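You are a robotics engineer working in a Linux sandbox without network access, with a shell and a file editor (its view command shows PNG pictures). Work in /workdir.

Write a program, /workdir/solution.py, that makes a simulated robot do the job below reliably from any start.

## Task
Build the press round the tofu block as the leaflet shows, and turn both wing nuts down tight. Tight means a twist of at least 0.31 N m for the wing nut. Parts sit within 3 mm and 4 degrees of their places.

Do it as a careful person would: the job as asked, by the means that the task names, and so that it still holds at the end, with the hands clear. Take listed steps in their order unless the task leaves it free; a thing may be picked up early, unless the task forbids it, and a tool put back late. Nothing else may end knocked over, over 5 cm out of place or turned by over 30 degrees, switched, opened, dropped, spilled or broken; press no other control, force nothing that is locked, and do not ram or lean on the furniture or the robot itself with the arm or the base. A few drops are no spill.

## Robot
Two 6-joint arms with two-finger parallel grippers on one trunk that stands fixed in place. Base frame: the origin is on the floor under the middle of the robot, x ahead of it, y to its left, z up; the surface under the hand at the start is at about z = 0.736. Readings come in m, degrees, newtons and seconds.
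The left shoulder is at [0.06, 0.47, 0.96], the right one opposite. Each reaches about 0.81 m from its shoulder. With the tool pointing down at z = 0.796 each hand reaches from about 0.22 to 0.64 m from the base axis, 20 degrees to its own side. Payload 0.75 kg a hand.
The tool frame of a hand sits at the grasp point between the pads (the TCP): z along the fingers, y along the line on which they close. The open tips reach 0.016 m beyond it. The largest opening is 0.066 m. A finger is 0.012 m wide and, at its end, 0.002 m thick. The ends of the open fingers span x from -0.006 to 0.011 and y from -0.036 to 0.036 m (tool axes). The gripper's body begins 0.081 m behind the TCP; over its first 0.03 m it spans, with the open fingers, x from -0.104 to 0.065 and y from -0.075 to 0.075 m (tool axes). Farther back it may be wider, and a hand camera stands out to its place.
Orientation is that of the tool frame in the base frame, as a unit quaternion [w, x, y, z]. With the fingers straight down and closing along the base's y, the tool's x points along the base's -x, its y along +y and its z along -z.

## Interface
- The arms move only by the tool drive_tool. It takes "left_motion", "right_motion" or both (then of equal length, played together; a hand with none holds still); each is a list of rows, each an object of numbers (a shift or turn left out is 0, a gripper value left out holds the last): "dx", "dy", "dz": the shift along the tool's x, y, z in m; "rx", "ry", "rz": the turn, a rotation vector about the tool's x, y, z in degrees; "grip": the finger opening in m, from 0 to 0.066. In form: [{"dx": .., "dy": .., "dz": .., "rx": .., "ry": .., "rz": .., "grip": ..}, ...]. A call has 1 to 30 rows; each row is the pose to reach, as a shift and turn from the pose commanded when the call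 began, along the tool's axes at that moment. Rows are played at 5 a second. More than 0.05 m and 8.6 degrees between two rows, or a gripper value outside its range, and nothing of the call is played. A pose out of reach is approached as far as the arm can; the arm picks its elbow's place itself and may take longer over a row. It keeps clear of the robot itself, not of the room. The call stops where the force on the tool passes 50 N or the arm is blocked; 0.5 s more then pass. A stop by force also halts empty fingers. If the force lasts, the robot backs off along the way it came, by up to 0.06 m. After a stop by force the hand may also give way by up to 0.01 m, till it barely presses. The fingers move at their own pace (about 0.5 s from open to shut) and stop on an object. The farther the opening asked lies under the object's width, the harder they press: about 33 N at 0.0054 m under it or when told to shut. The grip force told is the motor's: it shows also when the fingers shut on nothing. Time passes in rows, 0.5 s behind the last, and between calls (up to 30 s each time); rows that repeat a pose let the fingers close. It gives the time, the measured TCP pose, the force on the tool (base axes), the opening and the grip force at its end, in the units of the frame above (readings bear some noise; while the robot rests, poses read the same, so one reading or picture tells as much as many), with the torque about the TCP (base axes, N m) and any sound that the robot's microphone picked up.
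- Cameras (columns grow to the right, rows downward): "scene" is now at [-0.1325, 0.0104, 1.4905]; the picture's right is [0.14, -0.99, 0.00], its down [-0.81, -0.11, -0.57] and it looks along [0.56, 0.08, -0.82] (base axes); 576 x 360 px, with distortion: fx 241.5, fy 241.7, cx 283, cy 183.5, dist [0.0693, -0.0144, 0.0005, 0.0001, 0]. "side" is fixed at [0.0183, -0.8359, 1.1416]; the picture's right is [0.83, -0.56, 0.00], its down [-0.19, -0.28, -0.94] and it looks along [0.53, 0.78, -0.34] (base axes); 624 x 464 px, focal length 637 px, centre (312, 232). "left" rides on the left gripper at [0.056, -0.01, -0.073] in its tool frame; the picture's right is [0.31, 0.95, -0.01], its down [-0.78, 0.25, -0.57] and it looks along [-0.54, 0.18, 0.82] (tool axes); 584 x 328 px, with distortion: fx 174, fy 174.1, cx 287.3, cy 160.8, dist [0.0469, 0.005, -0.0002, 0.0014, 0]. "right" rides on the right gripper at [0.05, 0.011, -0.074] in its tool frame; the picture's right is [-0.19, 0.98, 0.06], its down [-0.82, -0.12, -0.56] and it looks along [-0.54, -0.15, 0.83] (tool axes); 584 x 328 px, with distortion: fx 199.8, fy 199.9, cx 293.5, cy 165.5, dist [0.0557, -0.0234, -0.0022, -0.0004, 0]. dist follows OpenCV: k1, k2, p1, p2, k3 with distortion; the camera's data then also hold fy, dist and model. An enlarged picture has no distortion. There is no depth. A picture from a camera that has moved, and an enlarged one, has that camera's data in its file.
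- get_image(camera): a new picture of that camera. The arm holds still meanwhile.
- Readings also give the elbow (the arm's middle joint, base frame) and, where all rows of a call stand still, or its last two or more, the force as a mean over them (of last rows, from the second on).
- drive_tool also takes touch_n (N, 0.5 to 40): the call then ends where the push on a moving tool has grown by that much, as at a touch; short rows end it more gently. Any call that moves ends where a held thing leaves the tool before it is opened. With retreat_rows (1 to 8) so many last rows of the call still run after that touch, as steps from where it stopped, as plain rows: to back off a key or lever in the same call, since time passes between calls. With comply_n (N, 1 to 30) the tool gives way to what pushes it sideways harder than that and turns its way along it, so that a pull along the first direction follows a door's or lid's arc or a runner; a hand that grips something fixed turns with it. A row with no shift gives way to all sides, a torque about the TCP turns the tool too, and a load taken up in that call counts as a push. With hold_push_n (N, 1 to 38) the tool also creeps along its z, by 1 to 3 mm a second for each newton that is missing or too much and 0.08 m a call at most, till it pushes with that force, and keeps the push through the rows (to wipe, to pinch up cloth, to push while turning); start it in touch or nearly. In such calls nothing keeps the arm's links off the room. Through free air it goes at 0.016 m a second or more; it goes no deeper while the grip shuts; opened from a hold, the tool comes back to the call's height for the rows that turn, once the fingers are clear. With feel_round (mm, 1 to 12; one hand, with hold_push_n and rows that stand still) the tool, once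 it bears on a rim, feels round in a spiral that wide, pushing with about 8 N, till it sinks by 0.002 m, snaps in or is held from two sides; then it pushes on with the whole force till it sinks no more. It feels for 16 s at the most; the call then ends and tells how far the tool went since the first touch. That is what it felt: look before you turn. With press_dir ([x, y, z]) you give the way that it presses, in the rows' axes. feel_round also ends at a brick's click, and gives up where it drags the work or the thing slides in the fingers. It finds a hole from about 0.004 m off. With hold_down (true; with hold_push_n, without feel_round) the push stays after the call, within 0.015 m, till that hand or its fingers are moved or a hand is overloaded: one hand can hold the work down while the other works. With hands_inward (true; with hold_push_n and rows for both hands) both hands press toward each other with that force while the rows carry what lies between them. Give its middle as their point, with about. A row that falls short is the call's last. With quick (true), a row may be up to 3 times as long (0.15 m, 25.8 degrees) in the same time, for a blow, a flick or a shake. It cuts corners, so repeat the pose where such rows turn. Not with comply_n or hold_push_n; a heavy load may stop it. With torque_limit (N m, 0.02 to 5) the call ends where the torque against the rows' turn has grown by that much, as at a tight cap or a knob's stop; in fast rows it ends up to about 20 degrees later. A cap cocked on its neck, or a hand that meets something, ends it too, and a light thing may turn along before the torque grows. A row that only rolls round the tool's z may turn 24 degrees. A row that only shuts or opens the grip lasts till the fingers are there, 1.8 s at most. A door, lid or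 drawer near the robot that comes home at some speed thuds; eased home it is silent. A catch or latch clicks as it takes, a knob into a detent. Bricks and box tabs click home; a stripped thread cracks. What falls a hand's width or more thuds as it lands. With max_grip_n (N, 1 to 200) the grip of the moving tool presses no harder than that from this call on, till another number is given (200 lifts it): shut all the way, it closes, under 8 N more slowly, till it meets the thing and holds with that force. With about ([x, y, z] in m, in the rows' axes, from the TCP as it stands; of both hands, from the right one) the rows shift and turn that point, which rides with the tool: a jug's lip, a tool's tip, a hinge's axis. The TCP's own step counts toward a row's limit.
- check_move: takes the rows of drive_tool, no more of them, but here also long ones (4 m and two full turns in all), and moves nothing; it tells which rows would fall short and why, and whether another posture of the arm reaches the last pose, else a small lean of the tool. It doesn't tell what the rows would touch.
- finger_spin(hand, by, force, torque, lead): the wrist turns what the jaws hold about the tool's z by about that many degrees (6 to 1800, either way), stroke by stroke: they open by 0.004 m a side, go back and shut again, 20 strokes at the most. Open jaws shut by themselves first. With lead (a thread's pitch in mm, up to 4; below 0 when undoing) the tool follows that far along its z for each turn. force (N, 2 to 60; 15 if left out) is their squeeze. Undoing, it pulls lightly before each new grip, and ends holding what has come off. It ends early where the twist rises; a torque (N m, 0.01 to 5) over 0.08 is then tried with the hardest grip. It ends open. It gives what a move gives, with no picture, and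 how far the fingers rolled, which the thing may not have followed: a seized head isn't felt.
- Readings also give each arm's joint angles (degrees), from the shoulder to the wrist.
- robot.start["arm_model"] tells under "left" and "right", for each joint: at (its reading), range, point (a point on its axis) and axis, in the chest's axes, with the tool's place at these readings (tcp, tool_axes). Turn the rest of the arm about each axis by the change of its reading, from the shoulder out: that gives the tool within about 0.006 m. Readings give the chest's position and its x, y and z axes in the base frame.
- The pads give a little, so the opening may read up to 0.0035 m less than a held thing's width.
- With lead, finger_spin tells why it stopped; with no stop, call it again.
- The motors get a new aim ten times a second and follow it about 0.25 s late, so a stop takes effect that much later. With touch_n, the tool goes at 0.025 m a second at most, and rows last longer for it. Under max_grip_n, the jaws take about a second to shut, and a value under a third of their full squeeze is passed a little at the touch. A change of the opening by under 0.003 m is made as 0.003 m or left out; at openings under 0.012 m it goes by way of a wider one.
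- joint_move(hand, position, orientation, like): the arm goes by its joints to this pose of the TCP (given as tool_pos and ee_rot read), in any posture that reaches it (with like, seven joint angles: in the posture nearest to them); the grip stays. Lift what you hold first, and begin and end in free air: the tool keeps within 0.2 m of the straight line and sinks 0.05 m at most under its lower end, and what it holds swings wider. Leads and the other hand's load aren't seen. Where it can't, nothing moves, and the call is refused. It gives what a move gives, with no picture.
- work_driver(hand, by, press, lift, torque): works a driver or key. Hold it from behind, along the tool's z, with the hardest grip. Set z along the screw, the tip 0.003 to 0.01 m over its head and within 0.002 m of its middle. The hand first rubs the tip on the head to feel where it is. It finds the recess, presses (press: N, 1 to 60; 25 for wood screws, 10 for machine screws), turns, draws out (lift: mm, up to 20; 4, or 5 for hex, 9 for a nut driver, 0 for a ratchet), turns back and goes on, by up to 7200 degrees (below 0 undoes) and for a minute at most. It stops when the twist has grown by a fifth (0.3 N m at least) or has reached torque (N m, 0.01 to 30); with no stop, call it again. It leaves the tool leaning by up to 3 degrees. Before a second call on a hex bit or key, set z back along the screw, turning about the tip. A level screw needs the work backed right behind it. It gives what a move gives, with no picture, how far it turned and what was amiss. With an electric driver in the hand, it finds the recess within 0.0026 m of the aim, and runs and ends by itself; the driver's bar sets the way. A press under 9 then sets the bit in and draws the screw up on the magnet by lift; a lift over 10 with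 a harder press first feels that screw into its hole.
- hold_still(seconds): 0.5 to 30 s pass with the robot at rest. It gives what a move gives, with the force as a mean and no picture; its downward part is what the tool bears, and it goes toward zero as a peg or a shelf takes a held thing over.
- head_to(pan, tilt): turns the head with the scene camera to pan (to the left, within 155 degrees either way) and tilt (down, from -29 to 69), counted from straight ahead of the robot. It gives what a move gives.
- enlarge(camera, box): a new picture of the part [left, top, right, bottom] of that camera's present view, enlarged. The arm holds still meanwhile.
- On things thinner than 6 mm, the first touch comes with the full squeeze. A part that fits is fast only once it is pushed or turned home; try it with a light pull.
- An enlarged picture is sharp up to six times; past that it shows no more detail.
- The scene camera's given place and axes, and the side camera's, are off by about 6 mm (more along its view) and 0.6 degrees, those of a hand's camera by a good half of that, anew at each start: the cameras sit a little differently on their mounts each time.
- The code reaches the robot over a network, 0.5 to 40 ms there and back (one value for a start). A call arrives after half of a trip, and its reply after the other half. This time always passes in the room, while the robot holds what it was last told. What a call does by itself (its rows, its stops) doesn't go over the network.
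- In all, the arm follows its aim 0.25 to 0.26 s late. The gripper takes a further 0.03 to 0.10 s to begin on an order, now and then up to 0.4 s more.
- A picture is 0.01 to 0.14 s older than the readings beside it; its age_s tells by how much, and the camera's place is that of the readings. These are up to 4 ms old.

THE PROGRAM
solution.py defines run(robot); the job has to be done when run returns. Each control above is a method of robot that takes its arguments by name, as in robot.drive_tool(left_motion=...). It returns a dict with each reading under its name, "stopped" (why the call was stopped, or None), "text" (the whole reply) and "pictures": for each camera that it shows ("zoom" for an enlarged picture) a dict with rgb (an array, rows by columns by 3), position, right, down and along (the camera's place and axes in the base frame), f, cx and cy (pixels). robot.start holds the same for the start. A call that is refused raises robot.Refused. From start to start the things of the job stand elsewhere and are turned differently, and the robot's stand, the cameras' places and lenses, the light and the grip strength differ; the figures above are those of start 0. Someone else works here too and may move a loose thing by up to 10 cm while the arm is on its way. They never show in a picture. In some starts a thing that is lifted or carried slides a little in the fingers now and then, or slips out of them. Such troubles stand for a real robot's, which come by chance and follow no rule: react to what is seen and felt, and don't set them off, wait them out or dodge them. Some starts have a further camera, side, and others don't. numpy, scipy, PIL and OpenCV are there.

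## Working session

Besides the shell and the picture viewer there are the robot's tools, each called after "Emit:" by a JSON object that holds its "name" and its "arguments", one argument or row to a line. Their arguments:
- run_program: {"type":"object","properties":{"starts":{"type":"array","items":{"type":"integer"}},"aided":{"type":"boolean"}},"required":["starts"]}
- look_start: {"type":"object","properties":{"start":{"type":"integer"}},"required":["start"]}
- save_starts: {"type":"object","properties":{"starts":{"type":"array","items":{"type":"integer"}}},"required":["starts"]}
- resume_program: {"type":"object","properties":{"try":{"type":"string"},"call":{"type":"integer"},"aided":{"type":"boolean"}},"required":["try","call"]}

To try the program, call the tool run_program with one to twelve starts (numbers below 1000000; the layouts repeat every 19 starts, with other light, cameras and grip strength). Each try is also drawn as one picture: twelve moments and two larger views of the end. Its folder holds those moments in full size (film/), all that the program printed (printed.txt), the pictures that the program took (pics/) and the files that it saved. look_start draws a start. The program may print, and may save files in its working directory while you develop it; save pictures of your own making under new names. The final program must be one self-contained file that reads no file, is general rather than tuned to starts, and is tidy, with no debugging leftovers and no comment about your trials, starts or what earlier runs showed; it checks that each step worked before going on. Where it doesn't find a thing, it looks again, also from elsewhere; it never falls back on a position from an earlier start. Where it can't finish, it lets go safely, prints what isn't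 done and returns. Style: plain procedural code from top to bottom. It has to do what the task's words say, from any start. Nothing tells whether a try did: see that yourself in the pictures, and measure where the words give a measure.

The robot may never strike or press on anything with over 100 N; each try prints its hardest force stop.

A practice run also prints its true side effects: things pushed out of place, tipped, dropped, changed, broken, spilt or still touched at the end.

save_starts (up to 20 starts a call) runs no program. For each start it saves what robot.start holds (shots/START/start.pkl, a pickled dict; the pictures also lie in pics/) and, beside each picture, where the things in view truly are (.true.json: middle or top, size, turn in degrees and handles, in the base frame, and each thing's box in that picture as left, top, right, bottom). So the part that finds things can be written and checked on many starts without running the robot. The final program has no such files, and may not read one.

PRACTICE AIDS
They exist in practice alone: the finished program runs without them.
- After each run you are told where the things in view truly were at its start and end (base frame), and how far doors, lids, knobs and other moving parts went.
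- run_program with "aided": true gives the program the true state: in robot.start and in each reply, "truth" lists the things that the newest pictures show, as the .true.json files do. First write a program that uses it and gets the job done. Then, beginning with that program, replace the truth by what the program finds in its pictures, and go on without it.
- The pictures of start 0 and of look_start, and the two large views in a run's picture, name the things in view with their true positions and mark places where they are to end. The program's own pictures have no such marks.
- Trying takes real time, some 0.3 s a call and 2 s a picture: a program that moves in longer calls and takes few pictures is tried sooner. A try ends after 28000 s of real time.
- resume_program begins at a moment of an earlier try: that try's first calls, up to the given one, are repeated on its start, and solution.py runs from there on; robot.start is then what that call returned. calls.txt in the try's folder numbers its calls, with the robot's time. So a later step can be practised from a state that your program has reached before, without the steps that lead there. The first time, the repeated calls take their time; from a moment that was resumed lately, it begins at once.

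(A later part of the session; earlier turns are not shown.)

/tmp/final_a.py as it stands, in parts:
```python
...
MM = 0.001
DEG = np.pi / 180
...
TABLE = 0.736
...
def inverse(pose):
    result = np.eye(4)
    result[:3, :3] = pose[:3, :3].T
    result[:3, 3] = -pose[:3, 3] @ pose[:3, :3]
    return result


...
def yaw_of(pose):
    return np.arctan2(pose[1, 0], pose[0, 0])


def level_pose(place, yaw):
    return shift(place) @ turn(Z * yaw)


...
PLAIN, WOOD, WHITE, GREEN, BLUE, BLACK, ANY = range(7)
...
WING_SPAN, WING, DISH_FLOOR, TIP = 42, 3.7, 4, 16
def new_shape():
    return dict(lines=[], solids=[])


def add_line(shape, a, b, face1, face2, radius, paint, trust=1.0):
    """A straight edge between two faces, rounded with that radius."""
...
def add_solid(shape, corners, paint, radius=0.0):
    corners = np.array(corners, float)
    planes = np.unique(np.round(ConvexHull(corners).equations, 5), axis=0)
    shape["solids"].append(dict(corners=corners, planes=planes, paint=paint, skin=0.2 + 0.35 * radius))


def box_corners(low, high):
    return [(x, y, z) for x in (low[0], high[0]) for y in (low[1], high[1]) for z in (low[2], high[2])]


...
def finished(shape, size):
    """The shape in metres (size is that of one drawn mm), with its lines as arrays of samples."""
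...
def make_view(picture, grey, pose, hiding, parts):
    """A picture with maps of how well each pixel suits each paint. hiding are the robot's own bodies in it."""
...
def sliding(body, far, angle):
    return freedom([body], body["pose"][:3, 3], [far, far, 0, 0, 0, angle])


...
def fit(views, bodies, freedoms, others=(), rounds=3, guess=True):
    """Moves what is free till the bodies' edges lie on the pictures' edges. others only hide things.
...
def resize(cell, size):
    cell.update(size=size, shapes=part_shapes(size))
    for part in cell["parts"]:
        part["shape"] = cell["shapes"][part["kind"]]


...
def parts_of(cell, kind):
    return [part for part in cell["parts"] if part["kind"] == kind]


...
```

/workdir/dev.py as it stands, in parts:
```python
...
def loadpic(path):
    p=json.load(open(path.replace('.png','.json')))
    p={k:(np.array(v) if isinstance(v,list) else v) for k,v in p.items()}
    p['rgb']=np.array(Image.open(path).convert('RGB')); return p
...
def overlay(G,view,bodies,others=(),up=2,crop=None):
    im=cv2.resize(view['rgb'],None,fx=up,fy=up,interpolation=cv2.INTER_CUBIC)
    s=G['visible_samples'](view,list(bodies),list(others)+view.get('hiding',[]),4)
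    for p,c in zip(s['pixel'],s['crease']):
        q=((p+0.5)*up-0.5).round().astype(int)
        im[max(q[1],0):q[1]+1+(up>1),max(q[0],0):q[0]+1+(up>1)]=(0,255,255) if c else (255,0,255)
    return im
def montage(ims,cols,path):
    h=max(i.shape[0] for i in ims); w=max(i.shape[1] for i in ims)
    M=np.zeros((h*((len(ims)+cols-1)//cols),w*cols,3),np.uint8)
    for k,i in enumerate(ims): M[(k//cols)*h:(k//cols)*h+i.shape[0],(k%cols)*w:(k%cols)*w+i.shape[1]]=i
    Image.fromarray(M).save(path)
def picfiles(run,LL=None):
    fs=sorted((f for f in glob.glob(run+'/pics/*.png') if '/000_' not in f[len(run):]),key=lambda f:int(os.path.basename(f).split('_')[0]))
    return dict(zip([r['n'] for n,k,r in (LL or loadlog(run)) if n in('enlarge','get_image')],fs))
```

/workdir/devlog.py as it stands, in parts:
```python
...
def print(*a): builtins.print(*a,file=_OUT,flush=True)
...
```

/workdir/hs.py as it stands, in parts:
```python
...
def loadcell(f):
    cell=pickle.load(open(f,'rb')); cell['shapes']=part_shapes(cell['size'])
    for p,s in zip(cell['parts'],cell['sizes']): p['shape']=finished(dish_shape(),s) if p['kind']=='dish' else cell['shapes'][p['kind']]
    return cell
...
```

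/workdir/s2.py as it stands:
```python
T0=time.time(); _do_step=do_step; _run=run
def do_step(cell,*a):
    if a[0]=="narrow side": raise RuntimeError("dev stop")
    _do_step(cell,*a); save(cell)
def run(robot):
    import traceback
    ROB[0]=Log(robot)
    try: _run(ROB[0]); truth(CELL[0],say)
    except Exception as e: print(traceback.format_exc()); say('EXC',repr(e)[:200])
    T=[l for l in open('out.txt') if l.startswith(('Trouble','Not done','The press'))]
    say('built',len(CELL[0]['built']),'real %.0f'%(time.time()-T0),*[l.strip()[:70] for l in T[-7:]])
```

```bash
cd /workdir && sed -n 1,60p src/b_shapes.py; sed -n 150,238p src/b_shapes.py
```

```text
# ---------------------------------------------------------------- shapes
# A shape is drawn in mm, with x along its length and its origin under its middle. It has lines (edges that can be
# seen) and solids (convex pieces that hide things and can be bumped into). A body is a shape with a pose.

PLAIN, WOOD, WHITE, GREEN, BLUE, BLACK, ANY = range(7)
PALE = ("tofu", "narrow side", "wide side", "plate", "nut")
DECK, BED, ROD_X, ROD_TOP = 22, 26, 103, 138
SIDE_Y, END_X, BOARD, NOTCH_WIDTH, NOTCH_DEPTH = 35, 67, 12, 13.5, 10.3
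TOFU, PLATE, BAR, COLLAR, HUB = 40, 34, 18, 10, 10
WING_SPAN, WING, DISH_FLOOR, TIP = 42, 3.7, 4, 16


def new_shape():
    return dict(lines=[], solids=[])


def add_line(shape, a, b, face1, face2, radius, paint, trust=1.0):
    """A straight edge between two faces, rounded with that radius."""
    a, b, face1, face2 = (np.array(v, float) for v in (a, b, face1, face2))
    size = length(b - a)
    along = (b - a) / size
    gap = min(radius + 0.7, size / 2)
    steps = np.linspace(gap, size - gap, max(1, int(size - 2 * gap)))
    core = a + steps[:, None] * along - radius * (face1 + face2) / max(1 + face1 @ face2, 0.2)
    shape["lines"].append((core, along, face1, face2, radius, paint, trust))


def add_solid(shape, corners, paint, radius=0.0):
    corners = np.array(corners, float)
    planes = np.unique(np.round(ConvexHull(corners).equations, 5), axis=0)
    shape["solids"].append(dict(corners=corners, planes=planes, paint=paint, skin=0.2 + 0.35 * radius))


def box_corners(low, high):
    return [(x, y, z) for x in (low[0], high[0]) for y in (low[1], high[1]) for z in (low[2], high[2])]


def add_outline(shape, outline, width, radius, paint, trust=1.0):
    """The edges of an anticlockwise outline in x and z that is drawn out along y."""
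    corners = np.array([(x, 0, z) for x, z in outline], float)
    ways = unit(np.roll(corners, -1, 0) - corners)
    faces = np.cross(Y, ways)
    for i, a in enumerate(corners):
        b = corners[(i + 1) % len(corners)]
        for side in (Y, -Y):
            add_line(shape, a + side * width / 2, b + side * width / 2, faces[i], side, radius, paint, trust)
        if faces[i - 1] @ ways[i] < 0:
            add_line(shape, a - Y * width / 2, a + Y * width / 2, faces[i - 1], faces[i], radius, paint, trust)


def add_block(shape, long, wide, foot, top, radius, paint, trust=1.0):
    half = long / 2
    add_outline(shape, [(-half, foot), (half, foot), (half, top), (-half, top)], wide, radius, paint, trust)
    add_solid(shape, box_corners((-half, -wide / 2, foot), (half, wide / 2, top)), paint, radius)


def ring_ways(count):
    angles = np.arange(count) * 2 * np.pi / count
    return np.stack([np.cos(angles), np.sin(angles), 0 * angles], 1)
    shapes["tofu"] = tofu_shape(50)
    shapes["narrow side"] = board_shape(END_X, 20, False, True)
    shapes["wide end"] = board_shape(SIDE_Y, 40, True, True)
    shapes["wide side"] = board_shape(END_X, 40, True, True)
    shapes["narrow end"] = board_shape(SIDE_Y, 20, True, False)
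    add_block(shapes["base"], 244, 136, 4, DECK, 2.0, WOOD)
    add_block(shapes["base"], 120, 57, DECK, BED, 0.3, WOOD, 0.5)
    add_block(shapes["plate"], 119, 55, 0, 12, 1.5, WOOD)
    add_block(shapes["plate"], 72, 24, 12, PLATE, 1.5, WOOD)
    add_block(shapes["bar"], 244, 28, 0, BAR, 0.8, WOOD)
    add_solid(shapes["tofu guard"], box_corners((-57, -26, TOFU - 8), (57, 26, TOFU + 1.5)), ANY)
    add_solid(shapes["bar guard"], box_corners((-122, -14, -BED - TOFU - PLATE), (122, 14, 0)), ANY)
    for side in (-1, 1):
        x = side * ROD_X
        add_round(shapes["base"], x, 3.8, DECK + 6, ROD_TOP, ANY)
        add_circle(shapes["base"], (x, 0, ROD_TOP), 3.8, Z, 1, 1.0, ANY, 0.5)
        add_solid(shapes["base"], [X * x + way * 7.5 + Z * z for way in ring_ways(6) for z in (DECK, DECK + 6)], ANY)
        add_circle(shapes["bar"], (x, 0, BAR), 4.8, Z, -1, 0.0, WOOD, 0.5)
        wing = [(7.6, 1.4), (11.5, 1.4), (20.9, 10.6), (20.9, 19.6), (13, 19.8), (7.6, 11)]
        wing = [(side * along, z) for along, z in wing][::side]
        add_outline(shapes["nut"], wing, WING, 0.3, WOOD)
        add_solid(shapes["nut"], [(along, y, z) for along, z in wing for y in (-WING / 2, WING / 2)], WOOD)
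    for kind, paint, radius, hole, high in (("collar", GREEN, 10.8, 4.7, COLLAR), ("nut", WOOD, 8.25, 4.2, HUB)):
        add_round(shapes[kind], 0, radius, 0, high, paint)
        add_circle(shapes[kind], Z * high, radius, Z, 1, 0.7, paint)
        add_circle(shapes[kind], Z * 0, radius, -Z, 1, 0.7, paint)
        add_circle(shapes[kind], Z * high, hole, Z, -1, 0.0, paint, 0.4)
    return {kind: dict(finished(shape, size), pale=kind in PALE) for kind, shape in shapes.items()}


def gripper_shape(opening, lens):
    """The gripper in its tool frame; lens is the place of its camera. Only the fingers' ends have lines."""
    shape = new_shape()
    sections = ((-2.3, 7.7, 0, 1.6, TIP), (-14.4, 14.2, 3.4, 16.6, -17), (-28, 28, 5, 27, -40), (-27, 27, 6, 27, -50),
                (-20, 20, 6, 27, -72))
    for side in (-1, 1):
        levels = np.array([[(x, side * (opening / MM / 2 + y), z) for x, y in ((x0, y0), (x1, y0), (x1, y1), (x0, y1))]
                           for x0, x1, y0, y1, z in sections])
        tip, upper = levels[:2]
        faces = unit(np.cross(np.roll(tip, -1, 0) - tip, upper - tip))
        faces *= np.sign(((tip - levels[:2].mean((0, 1))) * faces).sum(1))[:, None]
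        for i in range(4):
            add_line(shape, tip[i], upper[i], faces[i - 1], faces[i], 0.1, BLACK)
            add_line(shape, tip[i - 1], tip[i], faces[i - 1], Z, 0.1, BLACK)
        add_solid(shape, np.concatenate(levels[:2]), BLACK)
        add_solid(shape, np.concatenate(levels[1:]), BLACK)
    rail = box_corners((-20, -75, -101), (20, 75, -74))
    flange = box_corners((-21, -75, -101), (21, 75, -96)) + box_corners((-37, -20, -101), (37, 20, -96))
    motor = box_corners((-42, -16, -190), (20, 16, -101))
    bracket = [(x, y, z) for y in (-22, 22)
               for x, z in ((-42, -135), (-42, -116), (-104, -92), (-118, -116), (-76, -140))]
    camera = box_corners(lens / MM - (10, 15, 24), lens / MM + (20, 15, 6))
    for corners in (rail, flange, motor, bracket, camera):
        add_solid(shape, corners, BLACK)
    shape = finished(shape, MM)
    shape["edges"] = distinct_ways(np.r_[shape["along"], [Z]])
    return shape


def gaps(shape, poses, bodies, far=0.03):
    """For each pose of the shape, how far it is at least from the nearest of the bodies (far at the most)."""
    result = np.full(len(poses), far)
    for body in bodies:
        other = body["shape"]
        local = inverse(body["pose"]) @ np.asarray(poses)
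        axes = local[:, :3, :3].swapaxes(1, 2)
        corners = shape["corners"] @ axes + local[:, None, :3, 3]
        apart = np.maximum(corners.min(1) - other["corners"].max(0), other["corners"].min(0) - corners.max(1))
        near = np.flatnonzero(apart.max(1) < far)
        if len(near):
            crossed = np.cross((shape["edges"] @ axes[near])[:, :, None], other["edges"]).reshape(len(near), -1, 3)
            ways = np.concatenate([unit(crossed + 1e-6), shape["faces"] @ axes[near],
                                   np.tile(other["faces"], (len(near), 1, 1))], 1).swapaxes(1, 2)
            own, theirs = (np.float32(points @ ways) for points in (corners[near], other["corners"]))
            low, high = (end.reduceat(own, shape["firsts"], 1)[:, :, None] for end in (np.minimum, np.maximum))
            under, over = (end.reduceat(theirs, other["firsts"], 1)[:, None] for end in (np.minimum, np.maximum))
            result[near] = np.minimum(result[near], np.maximum(low - over, under - high).max(3).min((1, 2)))
    return result


def centre_of(body):
    return carry_points(body["pose"], Z * body["shape"]["top"] / 2)


def lowest(shape, poses):
    poses = np.asarray(poses)
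    return (poses[..., 2, :3] @ shape["corners"].T).min(-1) + poses[..., 2, 3]
```

```bash
cd /workdir && export PYTHONPATH=$PYTHONPATH:/workdir && cat src/c_vision.py | sed -n 1,305p
```

```text
# ---------------------------------------------------------------- pictures

def camera_pose(picture):
    axes = np.stack([picture["right"], picture["down"], picture["along"]], 1)
    pose = shift(picture["position"])
    pose[:3, :3] = Rotation.from_matrix(axes).as_matrix()
    return pose


def project(view, points):
    local = carry_points(inverse(view["pose"]), points)
    depth = local[..., 2]
    return local[..., :2] / np.maximum(depth, 1e-4)[..., None] * view["f"] + view["centre"], depth


def table_pixels(view):
    """Which pixels look towards the middle of the table."""
    flat = (np.indices(view["valid"].shape[::-1]).T - view["centre"]) / view["f"]
    rays, eye = flat @ view["pose"][:3, :2].T + view["pose"][:3, 2], view["pose"][:3, 3]
    spots = eye + rays * (TABLE - eye[2]) / np.minimum(rays[..., 2:], -1e-3)
    return view["valid"] & (abs(spots[..., 0] - 0.48) < 0.22) & (abs(spots[..., 1]) < 0.5)


def covered_by(view, bodies):
    """The pixels that these bodies cover."""
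    mask = np.zeros(view["valid"].shape, np.uint8)
    for body in bodies:
        for solid in body["shape"]["solids"]:
            pixels, depth = project(view, carry_points(body["pose"], solid["corners"]))
            if (depth > 0.005).sum() > 2:
                cv2.fillConvexPoly(mask, cv2.convexHull(pixels[depth > 0.005].round().astype(np.int32)), 1)
    return cv2.dilate(mask, np.ones((3, 3), np.uint8)) > 0


def undistorted(picture, pose):
    """The colours of a picture without its lens distortion, and the view that they belong to."""
    rgb = picture["rgb"].astype(np.float32)
    f, cx, cy = picture["f"], picture["cx"], picture["cy"]
    valid = np.ones(rgb.shape[:2], np.uint8)
    if np.any(picture.get("dist", 0)):
        lens, ideal = (np.array([[f, 0, cx], [0, fy, cy], [0, 0, 1.0]]) for fy in (picture["fy"], f))
        maps = cv2.initUndistortRectifyMap(lens, np.array(picture["dist"], float), None, ideal, valid.shape[::-1],
                                           cv2.CV_32FC1)
        rgb = cv2.remap(rgb, *maps, cv2.INTER_CUBIC, borderMode=cv2.BORDER_REPLICATE).clip(0)
        valid = cv2.remap(valid, *maps, cv2.INTER_NEAREST)
    valid = cv2.erode(valid, np.ones((7, 7), np.uint8), borderValue=0)
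    return rgb, dict(pose=pose, f=f, centre=np.array([cx, cy]) - 0.5, valid=valid > 0)


def table_grey(picture):
    """The colour that the bare table has in this camera."""
    rgb, view = undistorted(picture, camera_pose(picture))
    colours = cv2.blur(rgb, (3, 3))[table_pixels(view)] + 1
    colours = colours[colours.sum(1) > 0.6 * np.percentile(colours.sum(1), 70)]
    tints = np.log(colours[:, 0] / colours[:, 2])
    return np.median(colours[tints < np.percentile(tints, 20) + 0.12], 0)


def colour_cast(rgb, view, known):
    """The tint that is left on the bare table, since a camera balances each picture anew."""
    bare = cv2.blur(rgb, (3, 3))[table_pixels(view) & ~covered_by(view, known)][::7] + 0.01
    tints = bare / bare.mean(1, keepdims=True)
    tints = tints[abs(tints - 1).max(1) < 0.12]
    return np.median(tints, 0) if len(tints) > 1000 else 1


def make_view(picture, grey, pose, hiding, parts):
    """A picture with maps of how well each pixel suits each paint. hiding are the robot's own bodies in it."""
    rgb, view = undistorted(picture, pose)
    rgb = rgb / grey
    rgb /= colour_cast(rgb, view, hiding + parts)
    red, green, blue = cv2.split(rgb)
    light = 0.3 * red + 0.55 * green + 0.15 * blue
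    tones = cv2.merge([light, 0.7 * (red - blue), 1.2 * (green - (red + blue) / 2)])
    red, green, blue = cv2.split(cv2.GaussianBlur(rgb, (0, 0), 0.8))
    warmth = (red - blue) / (red + 0.05)
    wood = ramp(warmth, 0.2, 0.33)
    white = np.maximum(ramp(warmth, 0.04, 0.1) * ramp(red, 0.7, 1.1), ramp(light, 1.25, 1.5)) * ramp(warmth, 0.42, 0.3)
    leaf = ramp((green - red) / (green + 0.08), 0.1, 0.25) * ramp((green - blue) / (green + 0.08), -0.03, 0.04)
    plain = 1 - np.maximum(np.maximum(wood, leaf), 0.6 * white)
    cool, black = ramp(warmth, 0.02, -0.06), ramp(red, 0.95, 0.6) * (1 - wood)
    paints = np.stack([plain, wood, white, leaf, cool, black, np.full_like(red, 0.8)], -1)
    return dict(view, tones=tones, paints=paints, hiding=hiding)


def in_picture(view, pixels, depth):
    height, width = view["valid"].shape
    columns = np.clip(pixels[..., 0], 0, width - 1).astype(int)
    rows = np.clip(pixels[..., 1], 0, height - 1).astype(int)
    return view["valid"][rows, columns] & (depth > 0.02)


def read_at(image, pixels):
    spots = pixels.reshape(len(pixels), -1, 2).astype(np.float32)
    values = cv2.remap(image, spots, None, cv2.INTER_LINEAR, borderMode=cv2.BORDER_REPLICATE)
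    return values.reshape(pixels.shape[:-1] + image.shape[2:])


# ---------------------------------------------------------------- fitting shapes to edges

def first_hits(eye, points, bodies):
    """Where the rays from eye through points first meet a body (1 is at the point), and the paint there."""
    reach = np.full(len(points), np.inf)
    paint = np.full(len(points), PLAIN)
    ways = unit(points - eye)
    for body in bodies:
        axes = body["pose"][:3, :3]
        start = (eye - body["pose"][:3, 3]) @ axes
        for solid in body["shape"]["solids"]:
            to_middle = axes @ (solid["middle"] - start)
            grown = body.get("margin", 0) - solid["skin"]
            span = solid["span"] + 2 * body.get("margin", 0)
            near = np.flatnonzero(to_middle @ to_middle - (ways @ to_middle) ** 2 < span ** 2)
            if not len(near):
                continue
            outside = solid["planes"][:, :3] @ start + solid["planes"][:, 3] - grown
            rate = (points[near] - eye) @ (axes @ solid["planes"][:, :3].T)
            crossing = -outside / np.where(abs(rate) < 1e-12, 1e-12, rate)
            enter = np.where(rate < 0, crossing, 0).max(1)
            leave = np.where(rate >= 0, crossing, np.inf).min(1)
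            hit = (enter < leave) & (enter < reach[near]) & (enter > 0)
            reach[near[hit]] = enter[hit]
            paint[near[hit]] = solid["paint"]
    return reach, paint


def visible_samples(view, bodies, others, spacing):
    """Points on those edges of the bodies that the view shows, about so many pixels apart.

    Wood of which only a sliver shows behind something white is left out, as the bright edge outshines its own.
    """
    eye = view["pose"][:3, 3]
    found = []
    for number, body in enumerate(bodies):
        shape = body["shape"]
        sight = unit(shape["core"] - carry_points(inverse(body["pose"]), eye))
        facing1, facing2 = -(sight * shape["face1"]).sum(1), -(sight * shape["face2"]).sum(1)
        bisector = shape["face1"] + shape["face2"]
        flank = ~bisector.any(1)
        across = np.cross(shape["along"], sight)
        slant = np.linalg.norm(across, axis=1)
        across = unit(across) * np.where((across * bisector).sum(1) < 0, -1, 1)[:, None]
        crease = np.minimum(facing1, facing2) > 0.02
        local = shape["core"] + shape["radius"][:, None] * np.where(crease[:, None], unit(bisector), across)
        points = carry_points(body["pose"], local)
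        pixels, depth = project(view, points)
        density = view["f"] / np.maximum(depth, 0.02) * MM
        stride = np.clip(np.round(spacing / (density * slant + 1e-6)), 1, 14).astype(int)
        keep = (flank | (np.maximum(facing1, facing2) > 0.02)) & (slant > 0.25) & (shape["step"] % stride == 0)
        keep = np.flatnonzero(keep & in_picture(view, pixels, depth))
        way, out = (project(view, carry_points(body["pose"], local[keep] + 1e-5 * v[keep]))[0] - pixels[keep]
                    for v in (shape["along"], across))
        normal = unit(way)[:, ::-1] * [1, -1]
        normal *= np.where((normal * out).sum(1) < 0, -1, 1)[:, None]
        found.append(dict(body=np.full(len(keep), number), local=local[keep], point=points[keep], pixel=pixels[keep],
                          normal=normal, density=density[keep], crease=crease[keep], paint=shape["paint"][keep],
                          trust=shape["trust"][keep], line=shape["line"][keep] + 1000 * number,
                          out=across[keep] @ body["pose"][:3, :3].T))
    samples = {name: np.concatenate([one[name] for one in found]) for name in found[0]}
    points = samples["point"] + np.multiply.outer((0, 2.5, -3.5), samples["out"] * MM / samples["density"][:, None])
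    reach, paint = (values.reshape(3, -1) for values in first_hits(eye, points.reshape(-1, 3), bodies + others))
    samples["behind"] = np.where(samples["crease"], samples["paint"], paint[1])
    clear = (1 - reach[0]) * np.linalg.norm(samples["point"] - eye, axis=1) < 0.5 * MM
    outshone = (samples["paint"] == WOOD) & (paint[2] == WHITE)
    return {name: values[clear & ~outshone] for name, values in samples.items()}


def edge_candidates(view, samples, reach):
    """For each sample the offsets of the likeliest edges along its normal, and how good they look."""
    step = 0.5 if reach.max() < 12 else 1.0
    half = int((reach.max() + 4) / step)
    offsets = np.arange(-half, half + 1) * step
    normal = samples["normal"][:, None]
    spots = samples["pixel"][:, None] + offsets[:, None] * normal
    tones = sum(read_at(view["tones"], spots + k * normal[..., ::-1] * [1, -1]) for k in (-1.5, 0, 1.5)) / 3
    slope = gaussian_filter1d(tones, 0.8 / step, axis=1, order=1) / step
    strength = np.linalg.norm(slope, axis=2)
    contrast = 3 * strength / (tones[..., 0] + 0.3)
    paints = read_at(view["paints"], spots)
    rows = np.arange(len(spots))
    inside = np.roll(paints[rows, :, samples["paint"]], int(2 / step), 1)
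    outside = np.roll(paints[rows, :, samples["behind"]], -int(3 / step), 1)
    quality = contrast ** 2 / (contrast ** 2 + 0.1 ** 2) * (0.15 + 0.85 * inside) * (0.3 + 0.7 * outside)
    before, after = np.roll(strength, 1, 1), np.roll(strength, -1, 1)
    quality *= (strength > before) & (strength >= after) & (abs(offsets) <= reach[:, None])
    places = offsets + step * 0.5 * (before - after) / np.minimum(before + after - 2 * strength, -1e-9)
    best = np.argsort(-quality, 1)[:, :4]
    quality = np.take_along_axis(quality, best, 1)
    return np.where(quality > 0, np.take_along_axis(places, best, 1), 0), quality


def freedom(members, about, spread, axes=np.eye(3)):
    """Bodies and views that may move together. spread: the likely shifts and turns along axes, or a covariance."""
    spread = np.array(spread, float)
    if spread.ndim == 2:
        basis = np.linalg.cholesky(spread + 1e-12 * np.eye(6))
    else:
        basis = (np.kron(np.eye(2), axes) * spread)[:, spread > 0]
    return dict(members=members, about=np.array(about), basis=basis, amount=np.zeros(basis.shape[1]))


def sliding(body, far, angle):
    return freedom([body], body["pose"][:3, 3], [far, far, 0, 0, 0, angle])


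def among(thing, things):
    return any(thing is other for other in things)


def sample_rates(view, bodies, samples, freedoms):
    """How far each sample moves along its normal, in pixels, with each way in which things may move."""
    local = carry_points(inverse(view["pose"]), samples["point"])
    normal = samples["normal"]
    pull = np.c_[normal, -(normal * local[:, :2]).sum(1) / local[:, 2]] * (view["f"] / local[:, 2:])
    pull = pull @ view["pose"][:3, :3].T
    blocks = []
    for free in freedoms:
        moves = np.array([among(body, free["members"]) for body in bodies], float) - among(view, free["members"])
        rates = np.c_[pull, np.cross(samples["point"] - free["about"], pull)] @ free["basis"]
        blocks.append(rates * moves[samples["body"], None])
    return np.concatenate(blocks, 1)


def match_edges(rates, places, quality, weight, amount, starts, blurs):
    """Improves several guesses at once while the pull of the edges is narrowed; gives the best and its doubt."""
    rates, places, quality = (v.astype(np.float32) for v in (rates, places, quality))
    size = len(amount)
    steps = starts
    for blur in blurs:
        misses = places - (steps.astype(np.float32) @ rates.T)[..., None]
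        likely = quality * np.exp(-0.5 * np.minimum((misses / blur) ** 2, 40))
        total = likely.sum(2)
        pull = weight * np.minimum(total, 1) * total / (total + 0.1) / (1 + 0.3 * blur ** 2)
        miss = (likely * misses).sum(2) / (total + 1e-9)
        stiffness = (rates.T * pull[:, None]) @ rates + np.eye(size)
        steps = steps + np.linalg.solve(stiffness, ((pull * miss) @ rates - steps - amount)[..., None])[..., 0]
    scores = likely.max(2) @ np.sqrt(weight) - 0.5 * ((steps + amount) ** 2).sum(1)
    return steps[np.argmax(scores)], np.linalg.inv(stiffness[np.argmax(scores)])


def fit(views, bodies, freedoms, others=(), rounds=3, guess=True):
    """Moves what is free till the bodies' edges lie on the pictures' edges. others only hide things.

    Each body gets "seen" (its samples in sight) and "match" (the share of them that found their edge); each freedom
    gets "doubt", the covariance that is left.
    """
    random = np.random.default_rng(0)
    size = sum(len(free["amount"]) for free in freedoms)
    doubt = np.eye(size)
    for body in bodies:
        body.update(seen=0, match=0.0)
    for view in views:
        view["match"] = 0.0
    for free in freedoms:
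        free["doubt"] = free["basis"] @ free["basis"].T
    for lap in range(rounds):
        columns = []
        for number, view in enumerate(views):
            samples = visible_samples(view, bodies, list(others) + view.get("hiding", []), 9 if lap == 0 else 6)
            if len(samples["body"]) < 3:
                continue
            rates = sample_rates(view, bodies, samples, freedoms)
            spread = np.sqrt(((rates @ doubt) * rates).sum(1))
            places, quality = edge_candidates(view, samples, np.minimum(3 * spread + (5 if lap == 1 else 3), 70))
            _, line, counts = np.unique(samples["line"], return_inverse=True, return_counts=True)
            bias = 0.15 ** 2 + (np.where(samples["crease"], 0.2, 0.1) * samples["density"]) ** 2
            weight = samples["trust"] * np.where(samples["crease"], 0.4, 1) / (0.3 ** 2 + counts[line] * bias)
            columns.append((rates, places, quality, weight, spread, samples["body"], np.full(len(weight), number),
                            samples["trust"] * np.where(samples["behind"] == samples["paint"], 0.3, 1)))
        if not columns:
            return
        rates, places, quality, weight, spread, owner, source, worth = (np.concatenate(c) for c in zip(*columns))
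        amount = np.concatenate([free["amount"] for free in freedoms])
        starts = np.zeros((1, size))
        blurs = [2.0, 1.4, 1.0, 0.8, 0.8] if lap < rounds - 1 else [1.0, 0.8, 0.8, 0.8]
        wide = np.percentile(spread, 85)
        if guess and lap == 0 and wide > 1.5:
            blur = float(np.clip(0.3 * wide, 2, 7))
            some = random.permutation(len(weight))[:300]
            guesses = random.normal(size=(3000 if wide > 5 else 400, size))
            guesses *= random.uniform(0.2, 1.3, (len(guesses), 1))
            misses = ((places[some] - (guesses @ rates[some].T)[..., None]) / blur).astype(np.float32)
            scores = (quality[some].astype(np.float32) / (1 + misses ** 2)).max(2) @ np.sqrt(weight[some])
            starts = np.r_[starts, guesses[np.argsort(-scores)[:24 if wide > 5 else 8]]]
            blurs = np.geomspace(blur * 1.2, 1.2, 9)
        step, doubt = match_edges(rates, places, quality, weight, amount, starts, blurs)
        first = 0
        for free in freedoms:
            own = slice(first, first + len(free["amount"]))
            first = own.stop
            motion = twist(free["basis"] @ step[own], free["about"])
            free["amount"] = free["amount"] + step[own]
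            free["doubt"] = free["basis"] @ doubt[own, own] @ free["basis"].T
            free["about"] = carry_points(motion, free["about"])
            for member in free["members"]:
                member["pose"] = motion @ member["pose"]
    hits = ramp((quality * np.exp(-0.5 * ((places - (rates @ step)[:, None]) / 1.3) ** 2)).max(1), 0.05, 0.4)
    for number, body in enumerate(bodies):
        own = owner == number
        body.update(seen=int(own.sum()), match=float(hits[own] @ worth[own] / (worth[own].sum() + 1e-9)))
    for number, view in enumerate(views):
        own = source == number
        view["match"] = float(hits[own] @ worth[own] / (worth[own].sum() + 1e-9))
```

```bash
cd /workdir && export PYTHONPATH=$PYTHONPATH:/workdir && cat > /tmp/a.py <<'EOF'
from hs import *
import dev
G=globals()
def dshape(a,b,h=8):
    shape = new_shape()
    add_solid(shape, box_corners((-a+3.5, -b+3.5, 0), (a-3.5, b-3.5, DISH_FLOOR)), BLUE)
    for out, along, far, half in ((X, Y, a, b-9.5), (-X, Y, a, b-9.5), (Y, X, b, a-9.5), (-Y, X, b, a-9.5)):
        p, q = out * far + along * half, out * far - along * half
        add_line(shape, p + h * Z, q + h * Z, out, Z, 1.0, BLUE)
        add_line(shape, p - 2 * out, q - 2 * out, out, -Z, 1.0, BLUE, 0.5)
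        add_line(shape, p + h * Z - 3 * out, q + h * Z - 3 * out, -out, Z, 0.5, BLUE, 0.5)
        add_solid(shape, box_corners(q - 3 * out - 5 * along, p + 5 * along + h * Z), BLUE)
    return finished(shape,MM)
def dishview(run,last=False):
    fs=sorted(glob.glob(run+'/cell*.pkl'),key=lambda f:int(re.findall(r'cell(\d+)',f)[0])); c=loadcell(fs[0]); n=int(re.findall(r'cell(\d+)',fs[0])[0])
    P=picfiles(run); pic=loadpic(P[n-1]); parts=[p for p in c['parts'] if p['kind']!='dish']
    v=make_view(pic,c['scene']['grey'],c['scene']['pose'],[],parts); v['rgb']=pic['rgb']; return c,v,parts
if __name__=='__main__':
  ims=[]
  for run in ['runs/047_start29','runs/044_start215','runs/047_start32','runs/044_start216']:
    c,v,parts=dishview(run); t=parts_of(c,'tofu')[0]; R=[]
    for a in np.arange(66,82,1.5):
        for b in np.arange(36,48,1.5):
            d=dict(kind='dish',shape=dshape(a,b),pose=level_pose(np.r_[t['pose'][:2,3],TABLE],yaw_of(t['pose'])))
            fit([v],[d],[sliding(d,8*MM,5*DEG)],parts); R.append((d['match'],a,b,d))
    R.sort(key=lambda r:-r[0]); print(run,[('%.2f'%r[0],float(r[1]),float(r[2]),((inverse(r[3]['pose'])@t['pose'])[:2,3]*1e3).round(1).tolist()) for r in R[:5]])
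    im=dev.overlay(G,v,[R[0][3]],parts,3); ims.append(im[250:850,250:1500])
  dev.montage([cv2.resize(i,None,fx=.72,fy=.72,interpolation=cv2.INTER_AREA) for i in ims],2,'/tmp/m.png')
EOF
cp /tmp/a.py dv.py; python dv.py
```

```text
runs/047_start29 [('0.87', 70.5, 46.5, [-9.9, 6.9]), ('0.87', 69.0, 46.5, [-11.4, 6.9]), ('0.86', 66.0, 46.5, [-14.4, 6.8]), ('0.85', 72.0, 40.5, [-6.9, 2.0]), ('0.85', 72.0, 39.0, [-6.8, 2.2])]
runs/044_start215 [('0.95', 72.0, 40.5, [-7.5, 2.0]), ('0.92', 72.0, 42.0, [-7.5, 3.8]), ('0.91', 72.0, 43.5, [-7.6, 4.7]), ('0.88', 72.0, 46.5, [-7.5, 5.1]), ('0.84', 81.0, 40.5, [0.8, 1.9])]
runs/047_start32 [('0.99', 73.5, 40.5, [-5.4, -11.8]), ('0.99', 72.0, 40.5, [-6.6, -11.8]), ('0.97', 75.0, 37.5, [-4.0, -14.8]), ('0.96', 73.5, 39.0, [-5.5, -13.5]), ('0.94', 75.0, 40.5, [-4.0, -11.8])]
runs/044_start216 [('1.00', 79.5, 45.0, [7.9, 9.7]), ('0.99', 78.0, 42.0, [6.3, 7.1]), ('0.99', 67.5, 45.0, [-4.1, 9.6]), ('0.99', 78.0, 39.0, [6.3, 3.8]), ('0.98', 78.0, 43.5, [6.1, 8.5])]
```

View /tmp/m.png

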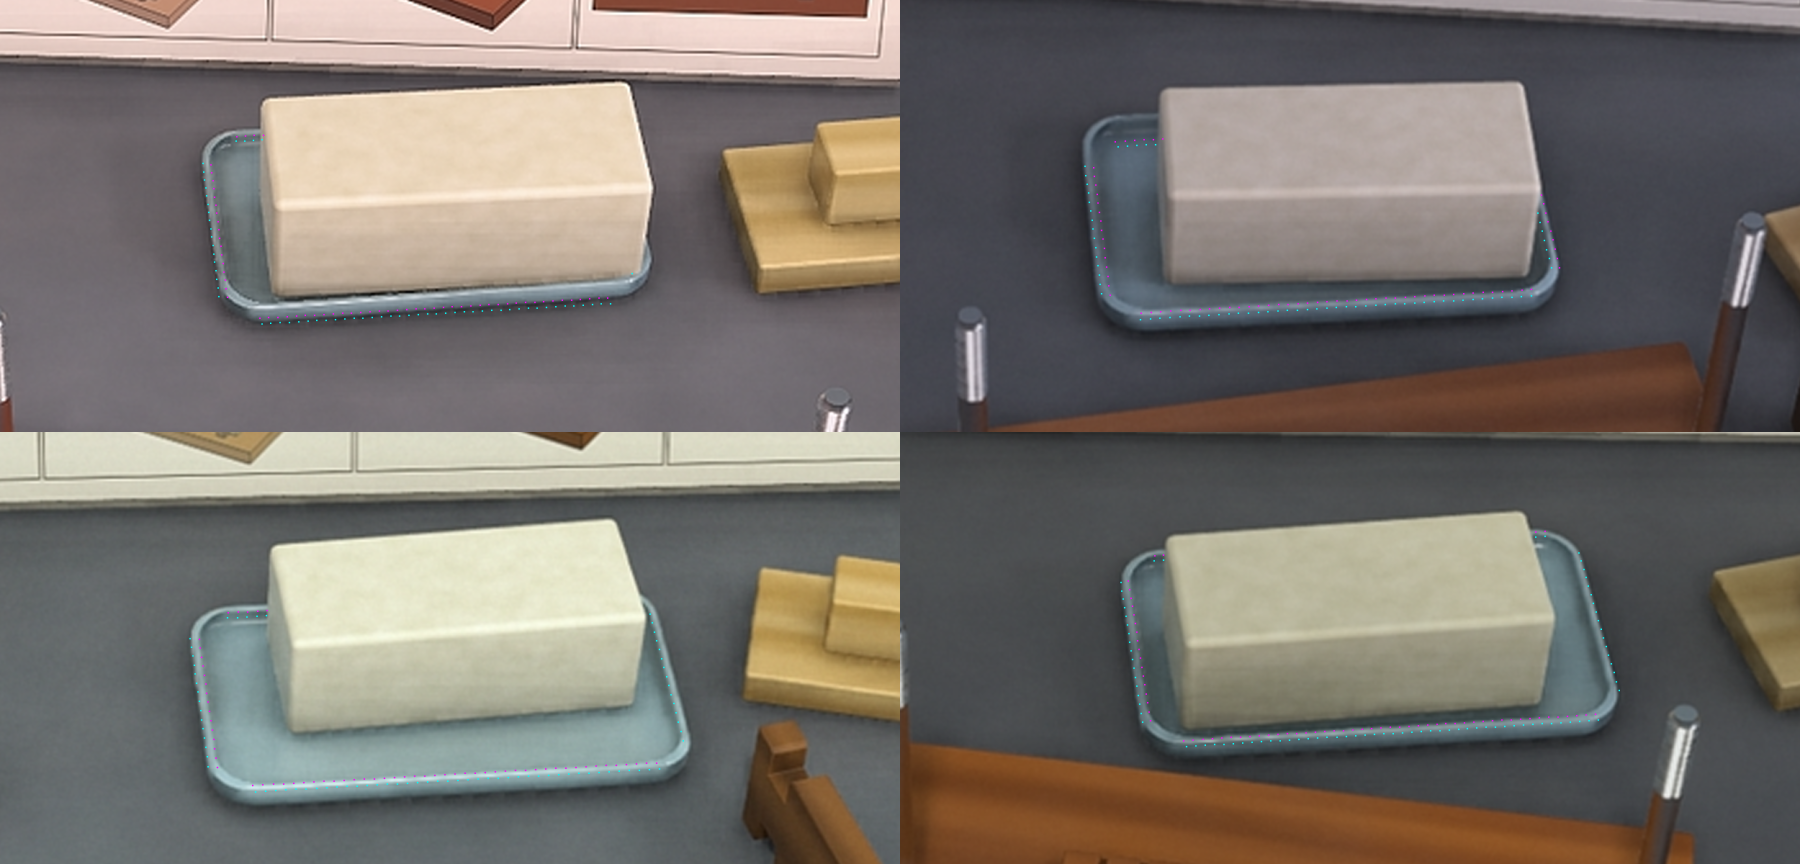

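```bash
cd /workdir; sed -n 60,213p src/f_motion.py; cat sim.py | head -30
```

```text
    for first in range(1, int(marks[-1]) + 1, 30):
        motions = {}
        for arm, commands in tracks:
            origin = inverse(arm_frames(arm, arm["command"])[-1])
            motions[arm["side"] + "_motion"] = rows = []
            for command in interpolate(np.arange(first, marks[-1] + 1)[:30], marks, commands):
                step = origin @ arm_frames(arm, command)[-1]
                values = np.r_[step[:3, 3], turn_vector(step) / DEG, arm["grip"]]
                rows.append(dict(zip(("dx", "dy", "dz", "rx", "ry", "rz", "grip"), values.tolist())))
                arm["command"] = command
        reply = cell["robot"].drive_tool(**motions, **options)
        for arm in cell["arms"]:
            note_readings(arm, reply)
        if reply["stopped"] or "out of reach" in reply["text"]:
            for arm in cell["arms"]:
                take_command(cell, arm)
            raise Failed(reply["stopped"] or "a hand could not reach its aim")


def row_counts(arm, path, pace):
    """How many rows each leg of a joint path takes at so many metres a row. A hand that only rolls may go faster."""
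    poses = [arm_frames(arm, joints)[-1] for joints in path]
    steps = np.array([difference(a, b) for a, b in zip(poses, poses[1:])])
    fastest = 7.5 * DEG + 0.2 * pace if np.ptp(path[:, :5], axis=0).any() else 20 * DEG
    turns = np.linalg.norm(steps[:, 3:], axis=1) / min(fastest, pace / 0.12)
    return np.maximum(np.linalg.norm(steps[:, :3], axis=1) / pace, turns) + 1e-6


def follow(cell, paths, pace, learn=True):
    """Moves through joint readings, given as (arm, path) for one arm or both, easing in and out."""
    legs = len(paths[0][1])
    marks = np.linspace(0, legs, legs * int(np.ceil(16 / legs)) + 1)
    fine = [interpolate(marks, np.arange(legs + 1), np.r_[[arm["joints"]], path]) for arm, path in paths]
    counts = np.max([row_counts(arm, path, pace) for (arm, _), path in zip(paths, fine)], 0)
    rows = int(counts.sum() + 3)
    speeds = np.minimum(np.minimum(np.arange(rows), np.arange(rows)[::-1]) + 1, 3)
    progress = np.r_[0, np.cumsum(speeds)] / speeds.sum() * counts.sum()
    tracks, ways = [], []
    for (arm, _), path in zip(paths, fine):
        aims = interpolate(progress, np.r_[0, np.cumsum(counts)], path)
        commands, way = [arm["command"]], np.zeros(6)
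        for before, aim in zip(aims, aims[1:]):
            way = np.where(abs(aim - before) > 1e-7, np.sign(aim - before), way)
            commands.append(np.where(way == 0, commands[-1], aim + np.choose(way > 0, leads(arm, aim))))
        tracks.append((arm, commands[1:] + commands[-1:] * 2))
        ways.append(way)
    play(cell, tracks)
    if learn:
        for (arm, _), path, way in zip(paths, fine, ways):
            short = np.clip(path[-1] - arm["joints"], -DEG, DEG) * (way != 0)
            gain = 0.3 + np.r_[0.4, 0.4, 0.3, 0, 0, 0.15] * [way < 0, way > 0]
            arm["learned"] = np.clip(arm["learned"] + gain * short, -2 * DEG, 2 * DEG)


def straight_path(arm, goal):
    pose = hand_pose(arm)
    path = joints_for(arm, np.array([between(pose, goal, share) for share in np.linspace(0, 1, 9)[1:]]))
    path[:, 5] = np.unwrap(np.r_[arm["joints"][5], path[:, 5]])[1:]
    return np.clip(path, LOWEST - 0.7 * DEG, HIGHEST + 0.7 * DEG)


def move_straight(cell, arm, goal, pace):
    follow(cell, [(arm, straight_path(arm, goal))], pace)


def rise(cell, arm):
    move_straight(cell, arm, shift(Z * HOVER) @ hand_pose(arm), 8 * MM)


def set_grip(cell, arm, opening, force=200):
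    """Moves the fingers. A gentle squeeze is built up slowly, which takes some seconds."""
    arm["grip"] = float(np.clip(opening, 0, OPEN))
    for limit in [5] * 4 + [force] * 3 if force < 15 else [force]:
        play(cell, [(arm, [arm["command"]] * 4)], max_grip_n=limit)
        print('      grip', arm["opening"] / MM, cell["robot"].last[arm["side"] + "_gripper_force"]) if force < 15 else None


def weighed_misses(pose, goal, points):
    """How far points that ride with the tool are from their goals; height and slant count less than the rest."""
    shifts = (carry_points(goal, points) - carry_points(pose, points)) * [1, 1, 0.3]
    return np.r_[shifts.ravel() / np.sqrt(len(points)), 0.02 * difference(pose, goal)[3:]]


def step_to(cell, arm, goal, points, in_air=True, press=0.0):
    """A short, exact move of points that ride with the tool. Stiff joints stay still where the wrist can make up.

    press is how much farther down the shoulder alone is sent. A stiff joint that sticks is eased, lest it slip later.
    """
    joints = joints_for(arm, goal)
    joints[5] = arm["joints"][5] + wrap(joints[5] - arm["joints"][5])
    limited = np.clip(joints, LOWEST - 0.7 * DEG, HIGHEST + 0.7 * DEG)
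    still = abs(limited - arm["joints"]) < np.r_[(0.15, 0, 0.7) if in_air else (0.4, 0, 1.9), 0, 0, 0] * DEG
    free = ~still & (limited == joints)
    joints = np.where(still, arm["joints"], limited)
    misses = [weighed_misses(true_pose(arm, joints + 1e-5 * way), goal, points) for way in np.eye(7, 6)]
    joints[free] += np.linalg.lstsq((misses[6] - np.array(misses[:6])[free]).T / 1e-5, misses[6])[0]
    joints[1] += press / length((goal[:3, 3] - arm["shoulder"])[:2])
    if abs(joints[1] - arm["joints"][1]) < 0.07 * DEG:
        joints[1] = arm["joints"][1]
    follow(cell, [(arm, [joints])], 4 * MM, in_air)
    stuck = (joints - arm["joints"]) * ~still * [1, 0, 1, 0, 0, 0]
    if not in_air and abs(stuck).max() > 0.3 * DEG:
        play(cell, [(arm, [arm["command"] - stuck])])


def level_misses(arm, goal, points, change=0):
    return (carry_points(goal, points) - carry_points(true_pose(arm, arm["joints"] + change), points))[:, :2]


def steer(cell, arm, goal, points, keep, radius=0.0):
    """Brings points that ride with the tool over their goals by the wrist alone, by way of a circle if it has a radius.

    keep is the share of the joints' strain that is kept up against friction. With none, the wrist goes slack while
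    the arm presses on.
    """
    misses = np.array([level_misses(arm, goal, points, 1e-5 * way).ravel() for way in np.eye(7, 6)[3:]])
    circle = np.r_[ring_ways(10 if radius else 1) * radius, np.zeros((2, 3))][:, :2]
    changes = (misses[3] + np.tile(circle, len(points))) @ np.linalg.pinv((misses[3] - misses[:3]) / 1e-5, 0.05)
    strain = np.clip(arm["command"] - arm["joints"], -DEG, DEG)
    eased = arm["joints"] + keep * strain + (1 - keep) * leads(arm, arm["joints"]).mean(0)
    play(cell, [(arm, np.r_[(eased if keep else arm["command"])[:3], eased[3:]] + np.c_[0 * changes, changes])])


def centre(cell, arm, goal, points, tolerance, keep):
    for _ in range(8):
        print('      centre', difference(goal, hand_pose(arm)) / U6, '%.1f' % (np.linalg.norm(level_misses(arm, goal, points), axis=1).max() / MM))
        if np.linalg.norm(level_misses(arm, goal, points), axis=1).max() < tolerance:
            return
        steer(cell, arm, goal, points, keep)


def height_over(arm, goal, points):
    return (carry_points(hand_pose(arm), points) - carry_points(goal, points))[:, 2].mean()


def line_up(cell, arm, goal, points, tolerance, in_air=True):
    for _ in range(3):
        step_to(cell, arm, goal, points, in_air)
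        if -1.5 * MM < height_over(arm, goal, points) < 2.5 * MM:
            break
    centre(cell, arm, goal, points, tolerance, 0.5)


def sink(cell, arm, goal, points, lowest_height=0.5 * MM):
    """Goes down till the points are that high over their goals or meet a light resistance. Gives their height."""
    wanted = height = height_over(arm, goal, points)
    while height > lowest_height and height - wanted < 3 * MM:
        wanted, likely = min(wanted, height + 1.2 * MM) - 2.2 * MM, height - 1.2 * MM
        step_to(cell, arm, shift(Z * likely) @ goal, points, False, likely - wanted)
        height = height_over(arm, goal, points)
        print('      sink %.1f' % (wanted / MM), difference(goal, hand_pose(arm)) / U6)
    return height


from t2 import *
import time,sys
globals().update(loadsrc())
np.set_printoptions(suppress=True, linewidth=200, precision=2)
def fake(s):
    st=pickle.load(open(f'shots/{s}/start.pkl','rb')); T=json.load(open(f'shots/{s}/pics/000_scene.true.json'))['things']
    for c in('left','right','side'):
        f=f'shots/{s}/pics/000_{c}.true.json'
        if os.path.exists(f): T+=[t for t in json.load(open(f))['things'] if t['centre'] not in [u['centre'] for u in T]]
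    SC=np.mean([t['size'][0]/n for t in T for k,n in(('press base',.244),('wide side board',.170),('wide end board',.106),('pressing plate',.119)) if t['name']==k]); z=T[0]['foot_top_z'][0]
    cell=dict(arms=[new_arm(st,h) for h in SIDES],built=[],parts=[dict(kind=NAME[t['name']],pose=level_pose([t['centre'][0],t['centre'][1],TABLE+(0.004 if 'tofu' in t['name'] else 0)],t['yaw']*DEG)) for t in T])
    for a in cell['arms']: a['error'][2]=TABLE-z
    resize(cell,SC*MM); cell['base']=cell['parts'][0]
    cell['front']=np.array([.225,0,TABLE]); cell['fixtures']=[dict(shape=box_shape((-200,-700,0),c),pose=shift(Z*TABLE)) for c in ((230,700,15),(181,700,140))]
    t=cell['parts'][1]['pose']; t=t@turn(Z*np.pi*(t[1,0]<0))
    cell['parts'].append(dict(kind='dish',shape=finished(dish_shape(),1.02*MM),pose=t@shift(np.r_[{2:(-6,-2),4:(0,12),5:(3,12),8:(-10,0),1:(4,4),3:(1,1),0:(-10,-3)}.get(s,(8,-8)),-4]*MM)))
    return cell
def gd(g):
    P=g['pose']; z=P[:3,2]; return 'at %s tilt %.0f lean %.0f w%.0f o%.0f'%((carry_points(P,[.0027,0,.016])/MM).round(),np.arctan2(z[0],-z[2])/DEG,np.arcsin(z[1])/DEG,g['width']/MM,g['opening']/MM)
U6=np.r_[[MM]*3,[DEG]*3]
```

```bash
cd /workdir && export PYTHONPATH=$PYTHONPATH:/workdir && grep -n "press_on\|touch_poses\|staging_plan" src/*.py | cut -c1-120; sed -n 1,75p src/d_search.py
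```

```text
src/h_plan.py:220:def staging_plan(cell, group, motions, onward):
src/h_plan.py:279:        plans.append(staging_plan(cell, group, motions, detour + np.min(onward, 0)))
src/h_plan.py:284:            plans.append(staging_plan(cell, group, motions, 8 + onward))
src/h_plan.py:289:def touch_poses(arm, spot, beyond=0):
src/h_plan.py:310:            tools = touch_poses(arm, spot, 9)
src/i_steps.py:162:def press_on(cell, arm, part, tool):
src/i_steps.py:178:    press_on(cell, arm, part, plan["tool"])
src/j_base.py:35:        plan = staging_plan(cell, group, motions, 0)
src/n_run.py:18:    plan = staging_plan(cell, [dish], spots @ inverse(dish["pose"]), costs)
# ---------------------------------------------------------------- searching for parts

NEAR, FAR, ASIDE = 0.24, 0.85, 0.6


def values_at(view, image, points):
    pixels = (project(view, points)[0] + 0.5).clip(0, np.array(image.shape[::-1]) - 1).astype(int)
    return image[pixels[..., 1], pixels[..., 0]]


def changed_pixels(view, earlier):
    """How surely each pixel has changed since an earlier view of the same camera."""
    scale = view["f"] / earlier["f"]
    zoom = np.c_[scale * np.eye(2), view["centre"] - scale * earlier["centre"]]
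    before = cv2.warpAffine(earlier["tones"], zoom, view["valid"].shape[::-1])
    shared = before[..., 0] > 0.1
    if shared.sum() < 1000:
        return 0
    rest = view["tones"] - before * np.median(view["tones"][shared, 0] / before[shared, 0])
    rest = cv2.GaussianBlur(rest - np.median(rest[shared], 0), (0, 0), 1.5)
    return shared * ramp(np.linalg.norm(rest, axis=2) / (before[..., 0] + 0.3), 0.05, 0.12)


def colour_maps(view, shape, known):
    """Where the view shows the shape's paint though no known body explains it, and where it does so or may hide it."""
    paint = shape["paint"][0]
    explained = covered_by(view, [body for body in known if body["shape"]["paint"][0] == paint])
    if paint == WOOD:
        paleness = ramp(view["tones"][..., 2] / view["tones"][..., 1].clip(0.05), -0.15, 0.02)
        alike = covered_by(view, [body for body in known if body["shape"]["pale"] == shape["pale"]])
        explained = explained * np.maximum(alike, abs(shape["pale"] - paleness))
    clear = view["valid"] & ~covered_by(view, view["hiding"])
    fresh = view["paints"][..., paint] * clear * (1 - explained * (1 - view.get("changed", 0)))
    return fresh, np.maximum(fresh, 0.55 * (covered_by(view, known) | ~clear))


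def outline_of(shape):
    """Points just inside and just outside the shape's edges, and the faces that meet there."""
    bisector = shape["face1"] + shape["face2"]
    usable = np.flatnonzero(bisector.any(1) & (shape["paint"] == shape["paint"][0]) & (shape["trust"] == 1))
    some = np.random.default_rng(0).permutation(usable)[:140]
    step = np.clip(shape["span"] / 8, 2 * MM, 4 * MM)
    edge = shape["core"][some] + shape["radius"][some, None] * bisector[some]
    return dict(inner=edge - 0.5 * step * bisector[some], outer=edge + 0.8 * step * bisector[some], step=step,
                face1=shape["face1"][some], face2=shape["face2"][some])


def outline_scores(view, fresh, possible, outline, poses):
    """How well the outline suits the colours in the view, for each of these poses."""
    axes = poses[:, :3, :3]
    inside, outside = (outline[name] @ axes.swapaxes(1, 2) + poses[:, None, :3, 3] for name in ("inner", "outer"))
    sight = (inside - view["pose"][:3, 3]) @ axes
    rim = (sight * outline["face1"]).sum(2) * (sight * outline["face2"]).sum(2) < 0
    suits = values_at(view, possible, inside) * (1 - 0.7 * values_at(view, fresh, outside))
    return (suits * rim).sum(1) / (rim.sum(1) + 1)


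def lying_poses(shape, states):
    """Poses from rows of: x and y of the shape's middle, its height over the table, its turn, pitch and roll."""
    poses = np.tile(np.eye(4), (len(states), 1, 1))
    poses[:, :3, :3] = Rotation.from_euler("ZYX", states[:, 3:]).as_matrix()
    poses = poses @ shift(-Z * shape["top"] / 2)
    poses[:, :3, 3] += np.c_[states[:, :2], TABLE + states[:, 2].clip(0) - lowest(shape, poses)]
    return poses


def level_guesses(view, shape, height, roll, known):
    """Scores and poses in which the shape, so high over the table and rolled so, would suit the view."""
    outline, (fresh, possible) = outline_of(shape), colour_maps(view, shape, known)
    step = outline["step"]
    places = np.mgrid[NEAR:FAR:step, -ASIDE:ASIDE:step, 0:1].reshape(3, -1).T
    yaws = np.arange(0, 2 * np.pi if roll else np.pi, step / shape["span"])
    rests = lying_poses(shape, np.array([(0, 0, height, yaw, 0, roll) for yaw in yaws]))
    middle = carry_points(rests[0], outline["inner"].mean(0))
    places = places[values_at(view, cv2.dilate(fresh, np.ones((15, 15), np.uint8)), places + middle * Z) > 0.4]
```

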